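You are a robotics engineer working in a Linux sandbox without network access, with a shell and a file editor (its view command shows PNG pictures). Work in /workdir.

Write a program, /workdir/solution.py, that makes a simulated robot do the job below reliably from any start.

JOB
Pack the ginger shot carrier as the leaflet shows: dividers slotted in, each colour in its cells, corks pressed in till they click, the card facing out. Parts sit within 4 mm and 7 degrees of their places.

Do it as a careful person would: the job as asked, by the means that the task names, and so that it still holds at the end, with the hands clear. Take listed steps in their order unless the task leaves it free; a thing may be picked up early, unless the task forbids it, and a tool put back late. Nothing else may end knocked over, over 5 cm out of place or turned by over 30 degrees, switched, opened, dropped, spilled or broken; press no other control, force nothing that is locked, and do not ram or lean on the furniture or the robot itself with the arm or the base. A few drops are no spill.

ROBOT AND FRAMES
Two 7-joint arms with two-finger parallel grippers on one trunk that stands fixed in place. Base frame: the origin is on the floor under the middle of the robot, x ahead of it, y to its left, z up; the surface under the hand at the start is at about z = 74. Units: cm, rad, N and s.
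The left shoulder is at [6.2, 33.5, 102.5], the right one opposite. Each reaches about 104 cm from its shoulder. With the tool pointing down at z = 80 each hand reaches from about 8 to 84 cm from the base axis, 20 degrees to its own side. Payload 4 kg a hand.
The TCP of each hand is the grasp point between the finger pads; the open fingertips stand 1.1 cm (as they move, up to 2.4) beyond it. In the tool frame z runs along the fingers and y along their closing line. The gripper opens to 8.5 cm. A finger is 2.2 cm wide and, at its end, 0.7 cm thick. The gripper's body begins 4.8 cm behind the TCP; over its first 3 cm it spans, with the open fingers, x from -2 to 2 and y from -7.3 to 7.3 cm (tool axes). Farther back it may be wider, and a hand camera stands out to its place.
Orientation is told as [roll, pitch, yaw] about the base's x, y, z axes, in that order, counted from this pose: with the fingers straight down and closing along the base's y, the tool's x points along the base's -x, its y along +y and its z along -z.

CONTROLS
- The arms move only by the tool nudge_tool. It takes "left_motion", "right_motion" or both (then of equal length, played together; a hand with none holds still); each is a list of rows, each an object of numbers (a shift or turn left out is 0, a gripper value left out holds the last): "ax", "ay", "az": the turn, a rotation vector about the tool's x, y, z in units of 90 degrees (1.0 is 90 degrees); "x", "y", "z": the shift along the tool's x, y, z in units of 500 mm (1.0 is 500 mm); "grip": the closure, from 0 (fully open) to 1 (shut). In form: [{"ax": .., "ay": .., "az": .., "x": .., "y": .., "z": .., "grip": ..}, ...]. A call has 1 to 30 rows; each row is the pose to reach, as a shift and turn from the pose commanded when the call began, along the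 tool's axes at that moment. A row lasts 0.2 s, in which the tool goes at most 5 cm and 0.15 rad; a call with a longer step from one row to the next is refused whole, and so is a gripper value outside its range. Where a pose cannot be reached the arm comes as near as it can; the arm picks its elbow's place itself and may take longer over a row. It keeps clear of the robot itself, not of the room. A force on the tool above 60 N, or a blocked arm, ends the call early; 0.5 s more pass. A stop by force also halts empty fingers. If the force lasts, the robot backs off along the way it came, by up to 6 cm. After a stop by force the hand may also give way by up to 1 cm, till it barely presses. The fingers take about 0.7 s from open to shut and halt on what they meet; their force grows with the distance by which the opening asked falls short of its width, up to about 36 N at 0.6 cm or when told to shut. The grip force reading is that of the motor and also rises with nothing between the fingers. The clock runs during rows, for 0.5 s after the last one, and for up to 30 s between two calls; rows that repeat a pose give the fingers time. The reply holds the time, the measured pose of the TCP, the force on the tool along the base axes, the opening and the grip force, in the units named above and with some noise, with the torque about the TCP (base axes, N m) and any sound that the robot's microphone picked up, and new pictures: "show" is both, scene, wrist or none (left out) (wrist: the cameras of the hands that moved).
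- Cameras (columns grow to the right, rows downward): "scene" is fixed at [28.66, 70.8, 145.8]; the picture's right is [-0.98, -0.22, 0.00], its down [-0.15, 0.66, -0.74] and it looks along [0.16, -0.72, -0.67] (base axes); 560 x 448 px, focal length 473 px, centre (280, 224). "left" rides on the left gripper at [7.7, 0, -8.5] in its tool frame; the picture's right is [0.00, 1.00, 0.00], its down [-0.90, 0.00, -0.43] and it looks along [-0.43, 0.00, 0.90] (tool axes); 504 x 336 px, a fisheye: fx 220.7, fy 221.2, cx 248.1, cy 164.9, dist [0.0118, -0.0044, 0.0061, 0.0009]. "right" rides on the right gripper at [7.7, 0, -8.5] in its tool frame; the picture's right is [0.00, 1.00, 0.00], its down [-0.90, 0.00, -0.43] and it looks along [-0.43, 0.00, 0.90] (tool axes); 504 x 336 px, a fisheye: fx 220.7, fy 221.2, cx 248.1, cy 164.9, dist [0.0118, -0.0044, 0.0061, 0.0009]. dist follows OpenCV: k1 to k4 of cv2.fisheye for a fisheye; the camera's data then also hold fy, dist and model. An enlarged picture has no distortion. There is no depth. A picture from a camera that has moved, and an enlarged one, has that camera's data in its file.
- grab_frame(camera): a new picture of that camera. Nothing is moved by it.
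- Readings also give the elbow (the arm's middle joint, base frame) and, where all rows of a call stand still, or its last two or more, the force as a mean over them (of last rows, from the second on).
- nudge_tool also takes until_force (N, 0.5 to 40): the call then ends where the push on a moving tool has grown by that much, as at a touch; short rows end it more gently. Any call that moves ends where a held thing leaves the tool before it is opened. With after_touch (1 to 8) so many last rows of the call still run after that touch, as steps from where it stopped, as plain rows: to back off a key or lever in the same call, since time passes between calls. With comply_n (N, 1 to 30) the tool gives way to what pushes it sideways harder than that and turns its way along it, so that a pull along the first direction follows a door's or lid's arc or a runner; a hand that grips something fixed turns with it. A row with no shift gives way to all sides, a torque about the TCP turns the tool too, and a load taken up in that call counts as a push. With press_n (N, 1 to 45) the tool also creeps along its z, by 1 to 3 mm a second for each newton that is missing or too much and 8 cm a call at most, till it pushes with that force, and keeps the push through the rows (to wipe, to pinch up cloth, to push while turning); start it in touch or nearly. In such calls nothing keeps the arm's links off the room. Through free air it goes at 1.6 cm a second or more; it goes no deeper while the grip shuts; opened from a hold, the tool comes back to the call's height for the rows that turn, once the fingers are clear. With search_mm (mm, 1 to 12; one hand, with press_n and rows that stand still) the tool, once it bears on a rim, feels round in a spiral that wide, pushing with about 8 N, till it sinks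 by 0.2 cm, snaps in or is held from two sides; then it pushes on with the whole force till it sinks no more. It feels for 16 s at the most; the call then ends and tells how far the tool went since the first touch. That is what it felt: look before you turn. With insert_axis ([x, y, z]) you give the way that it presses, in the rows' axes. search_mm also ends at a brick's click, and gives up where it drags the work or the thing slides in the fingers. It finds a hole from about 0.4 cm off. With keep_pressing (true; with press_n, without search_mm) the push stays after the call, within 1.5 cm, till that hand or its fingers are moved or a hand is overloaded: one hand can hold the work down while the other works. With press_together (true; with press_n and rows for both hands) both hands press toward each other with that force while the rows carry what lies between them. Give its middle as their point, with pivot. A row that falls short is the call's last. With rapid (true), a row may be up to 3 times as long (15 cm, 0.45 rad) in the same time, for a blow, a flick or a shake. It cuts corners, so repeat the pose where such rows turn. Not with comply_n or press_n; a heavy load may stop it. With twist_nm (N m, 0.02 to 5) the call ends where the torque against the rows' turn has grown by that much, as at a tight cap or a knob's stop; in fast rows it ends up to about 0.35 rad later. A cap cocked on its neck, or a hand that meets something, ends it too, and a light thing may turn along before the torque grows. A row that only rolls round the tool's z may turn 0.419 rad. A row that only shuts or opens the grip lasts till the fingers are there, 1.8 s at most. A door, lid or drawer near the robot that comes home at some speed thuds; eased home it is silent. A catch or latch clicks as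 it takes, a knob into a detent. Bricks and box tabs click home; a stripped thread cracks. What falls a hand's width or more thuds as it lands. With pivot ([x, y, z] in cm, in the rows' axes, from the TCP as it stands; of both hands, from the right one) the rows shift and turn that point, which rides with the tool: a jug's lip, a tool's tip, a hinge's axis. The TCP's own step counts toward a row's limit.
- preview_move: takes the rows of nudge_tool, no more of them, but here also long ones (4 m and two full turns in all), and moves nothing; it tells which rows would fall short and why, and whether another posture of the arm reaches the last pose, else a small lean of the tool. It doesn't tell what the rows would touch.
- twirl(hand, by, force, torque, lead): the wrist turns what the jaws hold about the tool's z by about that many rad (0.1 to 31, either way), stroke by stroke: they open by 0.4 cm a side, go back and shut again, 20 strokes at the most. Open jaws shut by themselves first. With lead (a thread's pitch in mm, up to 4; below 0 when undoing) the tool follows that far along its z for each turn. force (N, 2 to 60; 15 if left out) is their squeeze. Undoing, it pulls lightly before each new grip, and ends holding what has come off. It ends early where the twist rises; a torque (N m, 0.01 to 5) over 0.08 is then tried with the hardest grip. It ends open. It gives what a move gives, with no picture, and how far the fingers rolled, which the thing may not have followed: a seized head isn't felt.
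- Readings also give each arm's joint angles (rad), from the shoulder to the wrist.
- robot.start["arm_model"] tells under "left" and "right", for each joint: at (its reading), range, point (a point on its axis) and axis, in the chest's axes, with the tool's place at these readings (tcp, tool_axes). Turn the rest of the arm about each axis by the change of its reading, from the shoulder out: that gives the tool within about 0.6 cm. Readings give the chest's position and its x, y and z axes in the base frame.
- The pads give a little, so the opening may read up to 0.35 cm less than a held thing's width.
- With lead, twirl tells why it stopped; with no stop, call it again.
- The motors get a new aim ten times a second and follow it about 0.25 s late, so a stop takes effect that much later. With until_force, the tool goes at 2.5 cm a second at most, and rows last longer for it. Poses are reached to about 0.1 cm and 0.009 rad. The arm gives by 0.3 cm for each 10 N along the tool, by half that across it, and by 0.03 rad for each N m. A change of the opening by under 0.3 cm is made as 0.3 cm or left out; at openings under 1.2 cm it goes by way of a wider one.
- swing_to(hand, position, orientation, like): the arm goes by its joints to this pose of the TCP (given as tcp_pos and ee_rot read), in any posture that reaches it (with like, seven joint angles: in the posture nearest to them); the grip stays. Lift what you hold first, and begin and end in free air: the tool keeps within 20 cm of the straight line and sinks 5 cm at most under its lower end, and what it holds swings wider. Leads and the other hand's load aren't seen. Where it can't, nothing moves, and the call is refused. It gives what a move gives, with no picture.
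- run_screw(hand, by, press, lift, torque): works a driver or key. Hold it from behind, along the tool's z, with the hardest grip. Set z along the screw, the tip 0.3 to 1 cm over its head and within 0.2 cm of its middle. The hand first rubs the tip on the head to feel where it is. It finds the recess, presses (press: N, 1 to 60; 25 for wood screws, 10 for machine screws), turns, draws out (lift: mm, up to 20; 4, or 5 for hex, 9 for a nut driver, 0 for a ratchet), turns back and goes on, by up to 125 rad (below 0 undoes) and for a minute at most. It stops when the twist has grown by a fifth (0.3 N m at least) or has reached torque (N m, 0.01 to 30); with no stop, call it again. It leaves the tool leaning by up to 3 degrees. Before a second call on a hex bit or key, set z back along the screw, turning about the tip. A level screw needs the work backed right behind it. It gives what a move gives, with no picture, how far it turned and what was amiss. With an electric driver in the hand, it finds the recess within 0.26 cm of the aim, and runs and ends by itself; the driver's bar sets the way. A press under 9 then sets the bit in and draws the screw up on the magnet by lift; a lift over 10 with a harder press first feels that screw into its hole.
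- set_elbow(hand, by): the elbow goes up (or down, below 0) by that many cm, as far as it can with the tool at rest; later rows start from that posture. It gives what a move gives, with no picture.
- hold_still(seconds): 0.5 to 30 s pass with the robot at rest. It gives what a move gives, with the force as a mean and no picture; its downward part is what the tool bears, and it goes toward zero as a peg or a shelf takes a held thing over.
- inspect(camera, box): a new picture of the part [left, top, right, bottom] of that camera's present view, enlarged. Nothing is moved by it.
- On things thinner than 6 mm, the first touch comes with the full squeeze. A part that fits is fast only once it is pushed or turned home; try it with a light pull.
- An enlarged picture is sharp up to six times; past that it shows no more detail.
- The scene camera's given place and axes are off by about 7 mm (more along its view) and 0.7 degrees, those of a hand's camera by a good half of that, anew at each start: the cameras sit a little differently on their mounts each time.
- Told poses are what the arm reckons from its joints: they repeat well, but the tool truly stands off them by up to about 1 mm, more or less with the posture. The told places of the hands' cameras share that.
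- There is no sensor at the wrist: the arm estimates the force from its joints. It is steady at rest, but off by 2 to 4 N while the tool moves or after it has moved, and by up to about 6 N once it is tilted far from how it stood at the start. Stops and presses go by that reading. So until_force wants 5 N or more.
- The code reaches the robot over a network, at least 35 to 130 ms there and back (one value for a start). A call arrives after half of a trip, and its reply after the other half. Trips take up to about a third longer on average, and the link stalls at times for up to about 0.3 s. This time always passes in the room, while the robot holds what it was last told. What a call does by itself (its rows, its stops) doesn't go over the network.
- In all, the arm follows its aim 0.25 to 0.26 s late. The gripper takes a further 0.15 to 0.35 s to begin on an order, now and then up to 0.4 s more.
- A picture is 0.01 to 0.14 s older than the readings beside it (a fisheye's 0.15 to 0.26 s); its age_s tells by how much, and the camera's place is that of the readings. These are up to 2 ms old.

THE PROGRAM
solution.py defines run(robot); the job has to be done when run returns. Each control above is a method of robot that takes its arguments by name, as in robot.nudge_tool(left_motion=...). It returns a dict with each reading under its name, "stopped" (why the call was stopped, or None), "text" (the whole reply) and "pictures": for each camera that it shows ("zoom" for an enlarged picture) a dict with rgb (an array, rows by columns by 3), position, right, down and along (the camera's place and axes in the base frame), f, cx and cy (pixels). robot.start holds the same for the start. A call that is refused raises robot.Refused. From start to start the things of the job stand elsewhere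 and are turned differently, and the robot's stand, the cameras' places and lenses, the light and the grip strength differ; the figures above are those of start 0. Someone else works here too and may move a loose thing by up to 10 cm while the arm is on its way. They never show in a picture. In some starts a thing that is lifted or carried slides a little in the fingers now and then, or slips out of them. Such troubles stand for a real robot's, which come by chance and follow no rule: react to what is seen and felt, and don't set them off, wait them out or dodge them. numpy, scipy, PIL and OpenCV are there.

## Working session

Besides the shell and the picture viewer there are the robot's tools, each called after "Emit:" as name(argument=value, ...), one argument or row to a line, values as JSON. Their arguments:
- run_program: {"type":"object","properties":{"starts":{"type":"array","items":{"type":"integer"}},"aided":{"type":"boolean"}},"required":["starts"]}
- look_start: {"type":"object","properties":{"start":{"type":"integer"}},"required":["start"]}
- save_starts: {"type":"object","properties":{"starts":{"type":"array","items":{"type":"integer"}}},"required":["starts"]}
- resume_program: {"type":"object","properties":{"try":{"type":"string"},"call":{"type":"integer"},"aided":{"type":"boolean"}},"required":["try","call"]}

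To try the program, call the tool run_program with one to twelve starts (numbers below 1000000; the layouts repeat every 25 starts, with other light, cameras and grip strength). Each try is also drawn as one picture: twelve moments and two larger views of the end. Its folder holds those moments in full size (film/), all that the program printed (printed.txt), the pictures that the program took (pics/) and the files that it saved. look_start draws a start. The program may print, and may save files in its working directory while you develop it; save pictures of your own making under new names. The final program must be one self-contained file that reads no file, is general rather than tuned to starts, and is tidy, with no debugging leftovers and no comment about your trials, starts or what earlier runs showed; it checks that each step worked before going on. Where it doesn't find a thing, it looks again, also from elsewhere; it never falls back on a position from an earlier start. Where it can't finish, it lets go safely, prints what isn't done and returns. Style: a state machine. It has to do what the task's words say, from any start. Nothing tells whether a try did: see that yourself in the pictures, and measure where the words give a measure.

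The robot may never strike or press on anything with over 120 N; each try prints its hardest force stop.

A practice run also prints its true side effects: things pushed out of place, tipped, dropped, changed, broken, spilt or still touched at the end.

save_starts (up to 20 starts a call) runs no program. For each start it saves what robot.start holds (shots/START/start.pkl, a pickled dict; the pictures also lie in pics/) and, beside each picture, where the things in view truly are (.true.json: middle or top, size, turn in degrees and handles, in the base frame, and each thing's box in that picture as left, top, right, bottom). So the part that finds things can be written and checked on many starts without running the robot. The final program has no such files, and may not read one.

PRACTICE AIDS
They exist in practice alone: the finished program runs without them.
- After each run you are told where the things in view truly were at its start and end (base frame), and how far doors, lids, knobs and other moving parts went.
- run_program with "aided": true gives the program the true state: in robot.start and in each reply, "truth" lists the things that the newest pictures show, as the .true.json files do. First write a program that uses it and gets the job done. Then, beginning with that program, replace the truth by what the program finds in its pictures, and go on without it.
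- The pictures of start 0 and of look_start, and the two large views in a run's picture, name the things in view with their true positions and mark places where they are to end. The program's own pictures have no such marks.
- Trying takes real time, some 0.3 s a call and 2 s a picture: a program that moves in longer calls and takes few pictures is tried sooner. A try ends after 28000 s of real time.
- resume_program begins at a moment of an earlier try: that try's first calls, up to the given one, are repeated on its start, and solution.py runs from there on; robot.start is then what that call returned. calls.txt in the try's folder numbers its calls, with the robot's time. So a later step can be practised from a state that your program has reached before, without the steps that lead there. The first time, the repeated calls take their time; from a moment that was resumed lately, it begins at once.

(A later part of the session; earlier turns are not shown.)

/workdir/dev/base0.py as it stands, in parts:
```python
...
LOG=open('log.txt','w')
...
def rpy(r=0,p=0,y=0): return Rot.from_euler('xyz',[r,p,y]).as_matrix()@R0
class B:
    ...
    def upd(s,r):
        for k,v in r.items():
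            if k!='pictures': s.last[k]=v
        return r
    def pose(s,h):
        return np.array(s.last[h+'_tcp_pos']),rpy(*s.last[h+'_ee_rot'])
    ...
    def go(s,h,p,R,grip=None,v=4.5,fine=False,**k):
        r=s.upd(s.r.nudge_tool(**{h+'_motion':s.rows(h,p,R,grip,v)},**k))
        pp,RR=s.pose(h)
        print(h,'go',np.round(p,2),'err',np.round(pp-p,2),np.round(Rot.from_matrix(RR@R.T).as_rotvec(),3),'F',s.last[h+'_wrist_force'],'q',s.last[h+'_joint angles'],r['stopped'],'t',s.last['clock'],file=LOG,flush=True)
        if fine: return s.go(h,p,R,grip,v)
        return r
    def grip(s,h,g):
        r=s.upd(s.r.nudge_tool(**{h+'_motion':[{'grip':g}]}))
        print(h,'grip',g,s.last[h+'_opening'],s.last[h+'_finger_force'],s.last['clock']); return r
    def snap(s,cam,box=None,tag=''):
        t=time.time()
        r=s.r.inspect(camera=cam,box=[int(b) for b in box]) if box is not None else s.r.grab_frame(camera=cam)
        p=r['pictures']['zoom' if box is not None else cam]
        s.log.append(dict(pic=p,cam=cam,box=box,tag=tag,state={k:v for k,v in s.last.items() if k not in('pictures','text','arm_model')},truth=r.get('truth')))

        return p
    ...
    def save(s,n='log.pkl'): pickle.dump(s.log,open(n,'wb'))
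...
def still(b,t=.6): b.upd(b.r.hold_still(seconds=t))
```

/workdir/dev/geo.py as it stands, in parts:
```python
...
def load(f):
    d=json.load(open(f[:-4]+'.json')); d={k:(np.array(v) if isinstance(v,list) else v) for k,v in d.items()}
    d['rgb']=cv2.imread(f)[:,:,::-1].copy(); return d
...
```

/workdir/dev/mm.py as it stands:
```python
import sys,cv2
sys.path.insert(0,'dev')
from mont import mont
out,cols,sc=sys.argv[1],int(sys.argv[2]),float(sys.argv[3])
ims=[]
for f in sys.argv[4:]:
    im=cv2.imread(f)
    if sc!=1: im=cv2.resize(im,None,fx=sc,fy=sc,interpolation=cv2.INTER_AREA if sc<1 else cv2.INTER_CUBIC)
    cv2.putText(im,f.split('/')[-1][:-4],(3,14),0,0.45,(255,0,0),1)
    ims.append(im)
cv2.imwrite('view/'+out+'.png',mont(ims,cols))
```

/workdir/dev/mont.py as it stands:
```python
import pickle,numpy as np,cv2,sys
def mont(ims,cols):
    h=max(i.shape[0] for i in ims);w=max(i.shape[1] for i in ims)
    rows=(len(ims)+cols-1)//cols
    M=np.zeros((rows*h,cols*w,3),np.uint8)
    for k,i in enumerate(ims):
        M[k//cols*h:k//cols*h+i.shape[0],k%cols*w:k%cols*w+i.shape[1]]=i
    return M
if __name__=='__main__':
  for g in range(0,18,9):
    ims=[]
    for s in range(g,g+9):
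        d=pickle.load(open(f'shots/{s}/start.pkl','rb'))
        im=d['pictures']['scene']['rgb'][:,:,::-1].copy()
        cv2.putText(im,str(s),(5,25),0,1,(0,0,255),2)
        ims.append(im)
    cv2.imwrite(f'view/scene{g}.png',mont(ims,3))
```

```bash
cd /workdir
cat dev/base0.py > solution.py; cat >> solution.py <<'E'
def run(robot):
    b=B(robot); h='left'; Y=rpy(0,0,np.pi/2); Z=rpy(0,0,np.pi)
    def P(*a): print(*a,file=LOG,flush=True)
    def tr(n):
        t=robot.grab_frame(camera='scene')['truth']; t=t['things'] if isinstance(t,dict) else t
        P('   truth',[(x['centre'],x['yaw'],x['tilt']) for x in t if n in x['name']])
    b.go('right',[35,-45,102],rpy())
    b.go(h,[48,20,90],Y,grip=.75); still(b)
    for ax in 'xz':
        out=[]
        for k in [1]*6+[-1]*8:
            b.upd(robot.nudge_tool(left_motion=[{ax:k*.02/50}])); out.append(b.pose(h)[0])
        P(ax,(np.array(out)-out[0]).round(2).T.tolist())
    out=[]
    for k in [1]*5+[-1]*7:
        b.upd(robot.nudge_tool(left_motion=[{'az':k*.002/1.57}])); out.append(b.last['left_ee_rot'][2])
    P(out)
    b.go(h,[48,20,81.8],Y,fine=True); b.grip(h,1); P(b.last['left_tcp_pos'],b.last['left_wrist_force']); tr('short')
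    b.go(h,[48,20,90],Y); still(b); tr('short'); b.snap(h,[150,100,350,300],'held')
    b.go(h,[43,3.55,90],Z); 
    for dx,dy in ((0,0),(0,.1),(0,-.1),(0,.17),(0,-.17),(.1,0),(-.1,0),(.2,0),(-.2,0),(.3,0)):
        b.go(h,[43+dx,3.55+dy,88],Z,fine=True)
        r=b.go(h,[43+dx,3.55+dy,86],Z,until_force=6,v=.5); P('TRY',dx,dy,r['stopped'],b.last['left_tcp_pos']); tr('short')
        p,R=b.pose(h); b.go(h,[p[0],p[1],88],Z)
    b.go(h,[43,3.55,88],Z,fine=True); b.snap(h,[150,80,350,280],'held')
    r=b.go(h,[43,3.55,82],Z,until_force=8,v=1); P(r['text']); tr('short')
    b.grip(h,.8); b.go(h,[43,3.55,92],Z); tr('short'); b.snap(h,[150,80,350,280],'held')
    b.save()
E
```

```text
(no output)
```

Emit:
run_program(
  starts=[0],
  aided=true,
)

```text
start 0: the program ran to its end; ended at 88 s after 111 calls; force stops 0; side effects: none; picture: runs/009_start0/film.png
truly, at the start (base frame, cm): short divider middle [48.0, 34.0, 78.1], turned -90.0 degrees; short divider middle [48.0, 20.0, 78.1], turned -90.0 degrees; handle divider middle [57.0, 27.0, 81.2], turned -90.0 degrees; ginger shot bottle middle [40.4, -27.6, 79.6], turned -174.0 degrees; ginger shot bottle middle [38.2, 38.0, 79.6], turned 78.0 degrees; turmeric shot bottle middle [50.1, -32.3, 79.6], turned -113.0 degrees; turmeric shot bottle middle [51.3, -20.8, 79.6], turned -69.0 degrees; beetroot shot bottle middle [27.5, 22.3, 79.6], turned -174.0 degrees; beetroot shot bottle middle [34.3, -26.0, 79.6], turned -96.0 degrees; label card middle [57.5, 1.0, 77.6], turned -90.0 degrees; cork stopper middle [49.9, -37.6, 76.3], turned -4.0 degrees; cork stopper middle [63.1, -24.8, 75.3], turned 133.0 degrees; cork stopper middle [69.0, -33.0, 75.3], turned 80.0 degrees; cork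 stopper middle [25.4, -22.6, 76.3], turned 11.0 degrees; cork stopper middle [36.4, -42.1, 75.4], turned -170.0 degrees; cork stopper middle [66.2, -19.8, 75.3], turned -43.0 degrees
truly, at the end (base frame, cm): short divider middle [48.0, 34.0, 78.1], turned -90.0 degrees; short divider middle [42.7, 3.6, 81.3], turned 0.0 degrees; handle divider middle [57.0, 27.0, 81.2], turned -90.0 degrees; ginger shot bottle middle [40.4, -27.6, 79.6], turned -174.0 degrees; ginger shot bottle middle [38.2, 38.0, 79.6], turned 78.0 degrees; turmeric shot bottle middle [50.1, -32.3, 79.6], turned -113.0 degrees; turmeric shot bottle middle [51.3, -20.8, 79.6], turned -69.0 degrees; beetroot shot bottle middle [27.5, 22.3, 79.6], turned -174.0 degrees; beetroot shot bottle middle [34.3, -26.0, 79.6], turned -96.0 degrees; label card middle [57.5, 1.0, 77.6], turned -90.0 degrees; cork stopper middle [49.9, -37.6, 76.3], turned -4.0 degrees; cork stopper middle [63.1, -24.8, 75.3], turned 133.0 degrees; cork stopper middle [69.0, -33.0, 75.3], turned 80.0 degrees; cork stopper middle [25.4, -22.6, 76.3], turned 11.0 degrees; cork stopper middle [36.4, -42.1, 75.4], turned -170.0 degrees; cork stopper middle [66.2, -19.8, 75.3], turned -43.0 degrees
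left grip 1 0.47 33.8 38.6
left grip 0.8 1.67 0.1 87.2
```

```bash
cd /workdir; d=$(ls -d runs/* | tail -1); sed 's/ q \[[^]]*\]//' $d/log.txt | cut -c1-330 | grep -v "^right_\|^chest\|joint\|elbow" | awk '/TRY/{c++} c<2 || !/^left go.* 88\./'
```

```text
right go [ 35 -45 102] err [-0.03  0.    0.  ] [ 0.002 -0.002  0.   ] F [-0.2, -0.5, 0.0] None t 1.7
left go [48 20 90] err [ 0.05  0.01 -0.01] [0.002 0.007 0.002] F [-0.4, 1.5, 0.7] None t 4.6
x [[0.0, 0.0, 0.0, 0.01, 0.01, 0.01, 0.01, 0.01, 0.01, -0.05, -0.04, -0.04, -0.04, -0.04], [0.0, 0.0, -0.01, -0.13, -0.11, -0.11, -0.11, -0.11, -0.11, 0.0, -0.02, -0.01, -0.01, -0.02], [0.0, 0.0, 0.0, -0.02, -0.04, -0.03, -0.03, -0.03, -0.03, -0.05, -0.03, -0.04, -0.04, -0.04]]
z [[0.0, 0.0, 0.0, -0.01, -0.01, 0.0, 0.0, 0.0, -0.01, 0.01, 0.0, 0.0, 0.0, 0.0], [0.0, 0.0, 0.0, 0.0, 0.0, 0.0, 0.0, 0.0, 0.0, 0.0, 0.0, 0.01, 0.01, 0.0], [0.0, 0.0, 0.0, -0.08, -0.07, -0.07, -0.07, -0.07, -0.07, 0.03, 0.02, 0.02, 0.02, 0.02]]
[1.569, 1.569, 1.569, 1.56, 1.56, 1.56, 1.56, 1.569, 1.569, 1.569, 1.569, 1.569]
left go [48.  20.  81.8] err [0.02 0.09 0.03] [-0.003 -0.005  0.009] F [-0.7, 2.4, -0.4] None t 36.5
left go [48.  20.  81.8] err [ 0.04 -0.03  0.  ] [0.002 0.    0.   ] F [-0.9, 3.5, -0.1] None t 37.2
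[48.06, 19.96, 81.78] [-0.5, 3.0, -0.6]
   truth [([48.0, 34.0, 78.1], -90.0, 0), ([48.0, 20.0, 78.1], -90.0, 0)]
left go [48 20 90] err [-0.08  0.01  0.05] [ 0.     0.    -0.002] F [-0.4, 0.7, -0.1] None t 39.6
   truth [([48.0, 34.0, 78.1], -90.0, 0), ([47.9, 20.1, 86.3], -90.0, 0)]
left go [43.    3.55 90.  ] err [-0.08 -0.02 -0.03] [0. 0. 0.] F [-1.6, 2.8, 0.4] None t 43.9
left go [43.    3.55 88.  ] err [0.04 0.13 0.01] [ 0.     0.    -0.002] F [-1.7, 3.2, 1.3] None t 44.6
left go [43.    3.55 88.  ] err [ 0.06 -0.13  0.04] [-0.002 -0.001 -0.004] F [-1.8, 3.4, 1.4] None t 45.4
left go [43.    3.55 86.  ] err [-0.01 -0.02  1.38] [-0.002  0.003 -0.004] F [-1.0, 2.7, 1.6] stopped in row 4 (left hand): the force on the tool changed by as much as was asked; the commanded pose now lies on the row's line, as far along as the tool got t 46.8
TRY 0 0 stopped in row 4 (left hand): the force on the tool changed by as much as was asked; the commanded pose now lies on the row's line, as far along as the tool got [42.99, 3.53, 87.38]
   truth [([48.0, 34.0, 78.1], -90.0, 0), ([42.8, 3.6, 83.7], -1.0, 2)]
left go [42.99  3.53 88.  ] err [-0.01 -0.01 -0.08] [ 0.    -0.006  0.005] F [-1.6, 2.2, 0.8] None t 47.5
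left go [43.    3.65 88.  ] err [-0.01 -0.03  0.04] [-0.002  0.003 -0.004] F [-1.0, 2.3, 1.1] None t 48.3
left go [43.    3.65 88.  ] err [-0.05  0.01 -0.01] [ 0.    -0.004  0.006] F [-1.2, 1.8, 0.6] None t 49.0
left go [43.    3.65 86.  ] err [ 0.08 -0.04  1.11] [ 0.     0.004 -0.004] F [-1.4, 1.0, 0.0] stopped in row 4 (left hand): the force on the tool changed by as much as was asked; the commanded pose now lies on the row's line, as far along as the tool got t 50.4
TRY 0 0.1 stopped in row 4 (left hand): the force on the tool changed by as much as was asked; the commanded pose now lies on the row's line, as far along as the tool got [43.08, 3.61, 87.11]
   truth [([48.0, 34.0, 78.1], -90.0, 0), ([42.8, 3.7, 83.4], -1.0, 4)]
left go [43.    3.45 86.  ] err [0.02 0.   1.03] [ 0.    -0.002  0.004] F [-0.5, 0.4, 0.7] stopped in row 5 (left hand): the force on the tool changed by as much as was asked; the commanded pose now lies on the row's line, as far along as the tool got t 54.1
TRY 0 -0.1 stopped in row 5 (left hand): the force on the tool changed by as much as was asked; the commanded pose now lies on the row's line, as far along as the tool got [43.02, 3.45, 87.03]
   truth [([48.0, 34.0, 78.1], -90.0, 0), ([42.7, 3.5, 83.4], 0.0, 6)]
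left go [43.    3.72 86.  ] err [ 0.   -0.05  0.88] [ 0.    -0.002  0.002] F [-0.6, 1.1, 0.4] stopped in row 5 (left hand): the force on the tool changed by as much as was asked; the commanded pose now lies on the row's line, as far along as the tool got t 58.0
TRY 0 0.17 stopped in row 5 (left hand): the force on the tool changed by as much as was asked; the commanded pose now lies on the row's line, as far along as the tool got [43.0, 3.67, 86.88]
   truth [([48.0, 34.0, 78.1], -90.0, 0), ([42.6, 3.7, 83.2], 0.0, 8)]
left go [43.    3.38 86.  ] err [-0.02  0.    0.6 ] [ 0.001 -0.002  0.002] F [-0.4, 0.8, 0.5] stopped in row 5 (left hand): the force on the tool changed by as much as was asked; the commanded pose now lies on the row's line, as far along as the tool got t 62.0
TRY 0 -0.17 stopped in row 5 (left hand): the force on the tool changed by as much as was asked; the commanded pose now lies on the row's line, as far along as the tool got [42.98, 3.38, 86.6]
   truth [([48.0, 34.0, 78.1], -90.0, 0), ([42.5, 3.4, 83.0], 0.0, 11)]
left go [43.1   3.55 86.  ] err [-0.01  0.    0.32] [0.002 0.004 0.002] F [-1.0, 2.7, 0.7] stopped in row 4 (left hand): the force on the tool changed by as much as was asked; the commanded pose now lies on the row's line, as far along as the tool got t 66.0
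TRY 0.1 0 stopped in row 4 (left hand): the force on the tool changed by as much as was asked; the commanded pose now lies on the row's line, as far along as the tool got [43.09, 3.55, 86.32]
   truth [([48.0, 34.0, 78.1], -90.0, 0), ([42.6, 3.6, 82.7], 0.0, 13)]
left go [42.9   3.55 86.  ] err [ 0.05 -0.03  0.32] [-0.006  0.    -0.006] F [0.9, 1.5, 2.5] stopped in row 5 (left hand): the force on the tool changed by as much as was asked; the commanded pose now lies on the row's line, as far along as the tool got t 70.1
TRY -0.1 0 stopped in row 5 (left hand): the force on the tool changed by as much as was asked; the commanded pose now lies on the row's line, as far along as the tool got [42.95, 3.52, 86.32]
   truth [([48.0, 34.0, 78.1], -90.0, 0), ([42.4, 3.5, 82.7], -1.0, 13)]
left go [43.2   3.55 86.  ] err [ 0.05 -0.02  0.2 ] [-0.002  0.005 -0.004] F [2.1, 1.4, 4.1] None t 73.7
TRY 0.2 0 None [43.25, 3.53, 86.2]
   truth [([48.0, 34.0, 78.1], -90.0, 0), ([42.7, 3.6, 82.6], 0.0, 13)]
left go [42.8   3.55 86.  ] err [0.08 0.02 0.26] [-0.009  0.007 -0.004] F [-0.5, 1.8, 1.9] stopped in row 5 (left hand): the force on the tool changed by as much as was asked; the commanded pose now lies on the row's line, as far along as the tool got t 78.0
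TRY -0.2 0 stopped in row 5 (left hand): the force on the tool changed by as much as was asked; the commanded pose now lies on the row's line, as far along as the tool got [42.88, 3.57, 86.26]
   truth [([48.0, 34.0, 78.1], -90.0, 0), ([42.3, 3.6, 82.7], -1.0, 14)]
left go [43.3   3.55 86.  ] err [0.01 0.   0.16] [0.003 0.006 0.004] F [-0.6, 2.0, 3.6] None t 81.7
TRY 0.3 0 None [43.31, 3.55, 86.16]
   truth [([48.0, 34.0, 78.1], -90.0, 0), ([42.8, 3.6, 82.6], 0.0, 14)]
left go [43.    3.55 82.  ] err [0.09 0.03 3.95] [-0.004  0.003 -0.004] F [-0.9, 1.2, 0.0] stopped in row 4 (left hand): the force on the tool changed by as much as was asked; the commanded pose now lies on the row's line, as far along as the tool got t 86.0
clock: 86.0
left_tcp_pos: [43.09, 3.58, 85.95]
left_ee_rot: [0.004, -0.003, 3.138]
left_wrist_force: [-0.9, 1.2, 0.0]
left_moment: [-0.2, -0.1, -0.05]
left_opening: 0.47
left_finger_force: 33.0
stopped in row 4 (left hand): the force on the tool changed by as much as was asked; the commanded pose now lies on the row's line, as far along as the tool got
   truth [([48.0, 34.0, 78.1], -90.0, 0), ([42.4, 3.6, 82.5], 0.0, 20)]
   truth [([48.0, 34.0, 78.1], -90.0, 0), ([42.7, 3.6, 81.3], 0.0, 31)]
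```

```bash
cd /workdir; cat dev/base0.py > solution.py; cat >> solution.py <<'E'
def run(robot):
    b=B(robot); h='left'; Z=rpy(0,0,np.pi*.8); rng=np.random.default_rng(0)
    b.go(h,[43,3,90],Z); still(b); D=[]
    for i in range(110):
        d=rng.uniform(-.3,.3,3)*(i<45 or i>=80); a=rng.uniform(-.02,.02,3)*(i>=45)
        row=dict(zip(('x','y','z','ax','ay','az'),map(float,list(d/50)+list(a/(np.pi/2)))))
        b.upd(robot.nudge_tool(left_motion=[row])); p1=b.pose(h); still(b,.5); p2=b.pose(h)
        D.append((d,a,p1,p2))
    pickle.dump(D,open('q.pkl','wb'))
E
```

```text
(no output)
```

Emit:
run_program(
  starts=[0],
  aided=true,
)

```text
start 0: the program ran to its end; ended at 202 s after 222 calls; force stops 0; side effects: none; picture: runs/010_start0/film.png
truly, at the start (base frame, cm): short divider middle [48.0, 34.0, 78.1], turned -90.0 degrees; short divider middle [48.0, 20.0, 78.1], turned -90.0 degrees; handle divider middle [57.0, 27.0, 81.2], turned -90.0 degrees; ginger shot bottle middle [40.4, -27.6, 79.6], turned -174.0 degrees; ginger shot bottle middle [38.2, 38.0, 79.6], turned 78.0 degrees; turmeric shot bottle middle [50.1, -32.3, 79.6], turned -113.0 degrees; turmeric shot bottle middle [51.3, -20.8, 79.6], turned -69.0 degrees; beetroot shot bottle middle [27.5, 22.3, 79.6], turned -174.0 degrees; beetroot shot bottle middle [34.3, -26.0, 79.6], turned -96.0 degrees; label card middle [57.5, 1.0, 77.6], turned -90.0 degrees; cork stopper middle [49.9, -37.6, 76.3], turned -4.0 degrees; cork stopper middle [63.1, -24.8, 75.3], turned 133.0 degrees; cork stopper middle [69.0, -33.0, 75.3], turned 80.0 degrees; cork stopper middle [25.4, -22.6, 76.3], turned 11.0 degrees; cork stopper middle [36.4, -42.1, 75.4],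 turned -170.0 degrees; cork stopper middle [66.2, -19.8, 75.3], turned -43.0 degrees
truly, at the end (base frame, cm): short divider middle [48.0, 34.0, 78.1], turned -90.0 degrees; short divider middle [48.0, 20.0, 78.1], turned -90.0 degrees; handle divider middle [57.0, 27.0, 81.2], turned -90.0 degrees; ginger shot bottle middle [40.4, -27.6, 79.6], turned -174.0 degrees; ginger shot bottle middle [38.2, 38.0, 79.6], turned 78.0 degrees; turmeric shot bottle middle [50.1, -32.3, 79.6], turned -113.0 degrees; turmeric shot bottle middle [51.3, -20.8, 79.6], turned -69.0 degrees; beetroot shot bottle middle [27.5, 22.3, 79.6], turned -174.0 degrees; beetroot shot bottle middle [34.3, -26.0, 79.6], turned -96.0 degrees; label card middle [57.5, 1.0, 77.6], turned -90.0 degrees; cork stopper middle [49.9, -37.6, 76.3], turned -4.0 degrees; cork stopper middle [63.1, -24.8, 75.3], turned 133.0 degrees; cork stopper middle [69.0, -33.0, 75.3], turned 80.0 degrees; cork stopper middle [25.4, -22.6, 76.3], turned 11.0 degrees; cork stopper middle [36.4, -42.1, 75.4], turned -170.0 degrees; cork stopper middle [66.2, -19.8, 75.3], turned -43.0 degrees
```

```bash
cd /workdir; d=$(ls -d runs/* | tail -1); python3 - $d <<'E'
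import pickle,sys,numpy as np
from scipy.spatial.transform import Rotation as Rot
np.set_printoptions(precision=3,suppress=True,linewidth=180)
D=pickle.load(open(sys.argv[1]+'/q.pkl','rb'))
p,R=D[0][3]; p=p.copy(); E=[];I=[]
for k in range(1,len(D)):
    d,a,p1,p2=D[k]; p=p+R@d; R=R@Rot.from_rotvec(a).as_matrix()
    q=D[k-1][3]
    E.append(np.r_[p2[0]-p,Rot.from_matrix(p2[1]@R.T).as_rotvec(),p2[0]-p1[0]])
    I.append(np.r_[p2[0]-q[0],q[1].T@(p2[0]-q[0]),Rot.from_matrix(p2[1]@q[1].T).as_rotvec(),Rot.from_matrix(q[1].T@p2[1]).as_rotvec()])
E=np.array(E);I=np.array(I)
for s in (slice(0,44),slice(44,79),slice(79,None)): print(E[s].mean(0),E[s].std(0),np.ptp(E[s],axis=0),sep='\n')
for j in range(6):
    qs=np.arange(.05,.2,.001); c=[abs(np.exp(2j*np.pi*I[:44,j]/q).mean()) for q in qs]; print('inc',j,qs[np.argmax(c)].round(3),max(c).round(2))
for j in range(6,12):
    qs=np.arange(.004,.015,.0001); c=[abs(np.exp(2j*np.pi*I[44:,j]/q).mean()) for q in qs]; print('inc',j,qs[np.argmax(c)].round(4),max(c).round(2))
P=np.array([d[3][0] for d in D])
for j in range(3):
    qs=np.arange(.05,.2,.0005); c=[abs(np.exp(2j*np.pi*P[:45,j]/q).mean()) for q in qs]; print('abs',j,qs[np.argmax(c)].round(3),max(c).round(2))
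print(np.c_[I[:14,3:6],[d[0] for d in D[1:15]],E[:14,:3]@D[0][3][1]])
E
```

```text
[ 0.049  0.035 -0.018  0.     0.     0.     0.001  0.002 -0.003]
[0.026 0.031 0.027 0.    0.    0.    0.017 0.015 0.025]
[0.107 0.141 0.102 0.    0.    0.    0.09  0.07  0.14 ]
[ 0.058  0.029 -0.003 -0.002  0.003 -0.002  0.003  0.001 -0.001]
[0.031 0.018 0.025 0.003 0.002 0.002 0.013 0.012 0.02 ]
[0.13  0.08  0.09  0.01  0.009 0.009 0.07  0.06  0.11 ]
[ 0.061  0.013 -0.009 -0.001  0.003 -0.001 -0.001 -0.005  0.   ]
[0.029 0.027 0.026 0.002 0.002 0.003 0.02  0.019 0.022]
[0.136 0.122 0.106 0.007 0.009 0.009 0.12  0.08  0.08 ]
inc 0 0.13 0.28
inc 1 0.175 0.29
inc 2 0.1 0.27
inc 3 0.071 0.2
inc 4 0.131 0.26
inc 5 0.1 0.27
inc 6 0.0066 0.2
inc 7 0.0052 0.34
inc 8 0.0086 0.72
inc 9 0.0064 0.44
inc 10 0.0062 0.47
inc 11 0.0087 0.65
abs 0 0.066 0.27
abs 1 0.052 0.41
abs 2 0.1 0.25
[[ 0.071  0.047  0.02   0.064  0.138  0.026  0.007 -0.09  -0.006]
 [ 0.242 -0.212  0.2    0.214 -0.28   0.138  0.034 -0.022  0.056]
 [-0.118 -0.113 -0.32  -0.12  -0.046 -0.283  0.036 -0.088  0.02 ]
 [ 0.073 -0.052  0.28   0.069 -0.07   0.298  0.04  -0.071  0.001]
 [ 0.047 -0.072 -0.19   0.113 -0.067 -0.219 -0.026 -0.076  0.03 ]
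 [ 0.     0.222  0.23  -0.008  0.234  0.26  -0.017 -0.087 -0.   ]
 [ 0.08  -0.095 -0.03   0.057 -0.097 -0.065  0.006 -0.084  0.035]
 [-0.212  0.253  0.109 -0.25   0.2    0.172  0.043 -0.031 -0.028]
 [-0.08  -0.213  0.01  -0.098 -0.21  -0.03   0.061 -0.035  0.012]
 [-0.092 -0.23  -0.19  -0.057 -0.181 -0.246  0.026 -0.084  0.068]
 [-0.182  0.243 -0.11  -0.18   0.265 -0.081  0.025 -0.107  0.039]
 [-0.047  0.293 -0.001 -0.036  0.273 -0.     0.013 -0.086  0.038]
 [ 0.296 -0.017  0.09   0.269 -0.024  0.155  0.04  -0.079 -0.026]
 [-0.017  0.148  0.15  -0.051  0.141  0.127  0.075 -0.072 -0.003]]
```

```bash
cd /workdir; python3 - <<'E'
import pickle,sys,numpy as np
from scipy.spatial.transform import Rotation as Rot
np.set_printoptions(precision=3,suppress=True,linewidth=180)
D=pickle.load(open('runs/010_start0/q.pkl','rb'))
R=D[0][3][1]; print(R)
cmd=np.cumsum([R@d[0] for d in D[:45]],0); M=np.array([d[3][0] for d in D[:45]]); M1=np.array([d[2][0] for d in D[:45]])
for nm,MM in(('settled',M),('imm',M1)):
  for ang in (0,.8*np.pi):
    A=Rot.from_euler('z',ang).as_matrix(); c=cmd@A; e=(MM-cmd)@A; e-=e.mean(0)
    for j in range(3):
        qs=np.arange(.04,.2,.0005); co=[abs((e[:,j]*np.exp(2j*np.pi*c[:,j]/q)).mean())/e[:,j].std() for q in qs]
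        print(nm,round(ang,2),j,qs[np.argmax(co)].round(4),max(co).round(2))
o=np.argsort(cmd[:,2]%.1); print(np.c_[cmd[o,2]%.1,(M-cmd)[o,2]-(M-cmd)[:,2].mean(),M[o,2],M1[o,2],np.array([-d[0][2] for d in D[:45]])[o]][::2])
E
```

```text
[[ 0.81  -0.586  0.001]
 [-0.586 -0.81   0.002]
 [ 0.    -0.002 -1.   ]]
settled 0 0 0.0855 0.31
settled 0 1 0.045 0.39
settled 0 2 0.063 0.31
settled 2.51 0 0.041 0.32
settled 2.51 1 0.1165 0.43
settled 2.51 2 0.063 0.31
imm 0 0 0.076 0.32
imm 0 1 0.047 0.34
imm 0 2 0.042 0.38
imm 2.51 0 0.0845 0.31
imm 2.51 1 0.116 0.38
imm 2.51 2 0.042 0.38
[[ 0.003 -0.029 89.79  89.8   -0.248]
 [ 0.004 -0.021 90.3   90.3    0.081]
 [ 0.012 -0.039 90.09  90.17  -0.138]
 [ 0.013 -0.03  90.3   90.33   0.291]
 [ 0.016 -0.033 89.7   89.7    0.261]
 [ 0.02   0.013 89.55  89.54  -0.025]
 [ 0.022  0.021 90.06  90.06  -0.127]
 [ 0.025 -0.011 89.73  89.73   0.009]
 [ 0.037 -0.014 89.64  89.63   0.182]
 [ 0.041  0.002 90.26  90.26  -0.219]
 [ 0.046  0.017 90.28  90.29  -0.037]
 [ 0.049  0.044 90.21  90.2   -0.155]
 [ 0.049  0.024 90.29  90.3   -0.026]
 [ 0.055  0.018 90.09  90.07  -0.26 ]
 [ 0.056  0.027 89.5   89.5   -0.181]
 [ 0.06   0.023 90.5   90.5    0.253]
 [ 0.065  0.008 90.09  90.08   0.108]
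 [ 0.069 -0.036 90.15  90.15   0.093]
 [ 0.076  0.018 90.31  90.34   0.275]
 [ 0.078  0.015 90.11  90.09  -0.234]
 [ 0.083 -0.02  90.28  90.3    0.215]
 [ 0.092  0.052 89.96  89.97  -0.257]
 [ 0.097  0.016 90.13  90.11  -0.298]]
```

```bash
cd /workdir
python3 dev/mm.py a 3 1 $(ls runs/009_start0/pics/*zoom.png)
```

```text
(no output)
```

View /workdir/view/a.png

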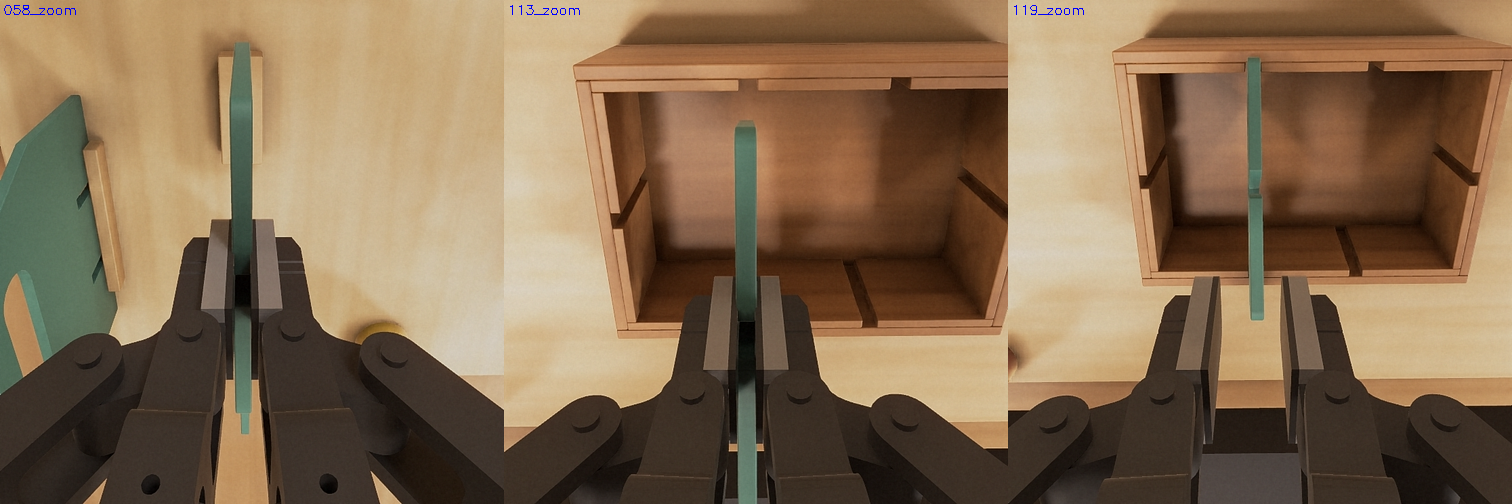

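```bash
cd /workdir; cat dev/base0.py | sed "s/        print(h,'grip'.*/        return r/; s/        print(h,'go'.*//" > solution.py; cat >> solution.py <<'E'
def run(robot):
    b=B(robot); h='right'
    def P(*a): print(*a,file=LOG,flush=True)
    def tr(r=None):
        t=(r or robot.grab_frame(camera=h))['truth']; return t['things'] if isinstance(t,dict) else t
    T=tr(robot.start)
    def near(n,p,T):
        c=[t for t in T if t['name']==n]
        return min(c,key=lambda t:np.linalg.norm(np.array(t['centre'])-p)) if c else None
    todo=[t for t in T if t['tilt']==0 and ('cork' in t['name'] or 'bottle' in t['name']) and t['centre'][1]<0 and t['centre'][0]<64]
    todo.sort(key=lambda t:'cork' in t['name'])
    for t in todo[:9]:
        c=np.array(t['centre']); n=t['name']; ck='cork' in n
        others=[np.array(o['centre']) for o in T if o is not t and 'bottle' in o['name']]
        def sc(y):
            R=rpy(0,0,y); return min(np.linalg.norm(np.maximum(abs((R.T@(o-c))[:2])-[2,6],0)) for o in others)
        y=max(np.arange(-2.8,0,.3),key=sc); R=rpy(0,0,y)
        if ck and sc(y)<2.5: continue
        b.go(h,[c[0],c[1],92],R,grip=.5); u=near(n,c,tr()); c2=np.array(u['centre'])
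        if np.linalg.norm(c2-c)>.2: P('MOVED before hover',n,c,c2,u['tilt'],b.last['clock']); continue
        z=c[2]+(2.4 if ck else 5.4)
        r=b.go(h,[c[0],c[1],z],R,v=2.5,until_force=None) if 0 else b.go(h,[c[0],c[1],z],R,v=2.5)
        u=near(n,c,tr()); c2=np.array(u['centre'])
        if np.linalg.norm(c2-c)>.2: P('MOVED in descent',n,c,c2,u['tilt'],b.last['clock']); b.go(h,[c[0],c[1],95],R); continue
        b.grip(h,1); out=[f"{n[:4]} open {b.last[h+'_opening']} F {b.last[h+'_finger_force']}"]; lost=False; ref=None
        for p in ([c[0],c[1],96],[45,-5,96],[45,-5,96],[c[0],c[1],96]):
            r=b.go(h,p,R,show='wrist'); u=near(n,b.pose(h)[0]-[0,0,z-c[2]],tr(r)); d=(np.array(u['centre'])-b.pose(h)[0]+[0,0,z-c[2]]).round(1)
            if abs(d).max()>.15 or u['tilt'] or r['stopped']: out.append(f"[{len(out)}: {d} T{u['tilt']} o{b.last[h+'_opening']} {r['stopped']} t{b.last['clock']} {[l for l in r['text'].splitlines() if 'sound' in l or 'heard' in l]}]")
            else: out.append('.')
            if abs(d).max()>3: lost=True; break
        P(*out)
        if not lost: b.go(h,[c[0],c[1],z+.15-d[2]],R,v=2.5); b.grip(h,.5); b.go(h,[c[0],c[1],93],R)
E
```

```text
(no output)
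```

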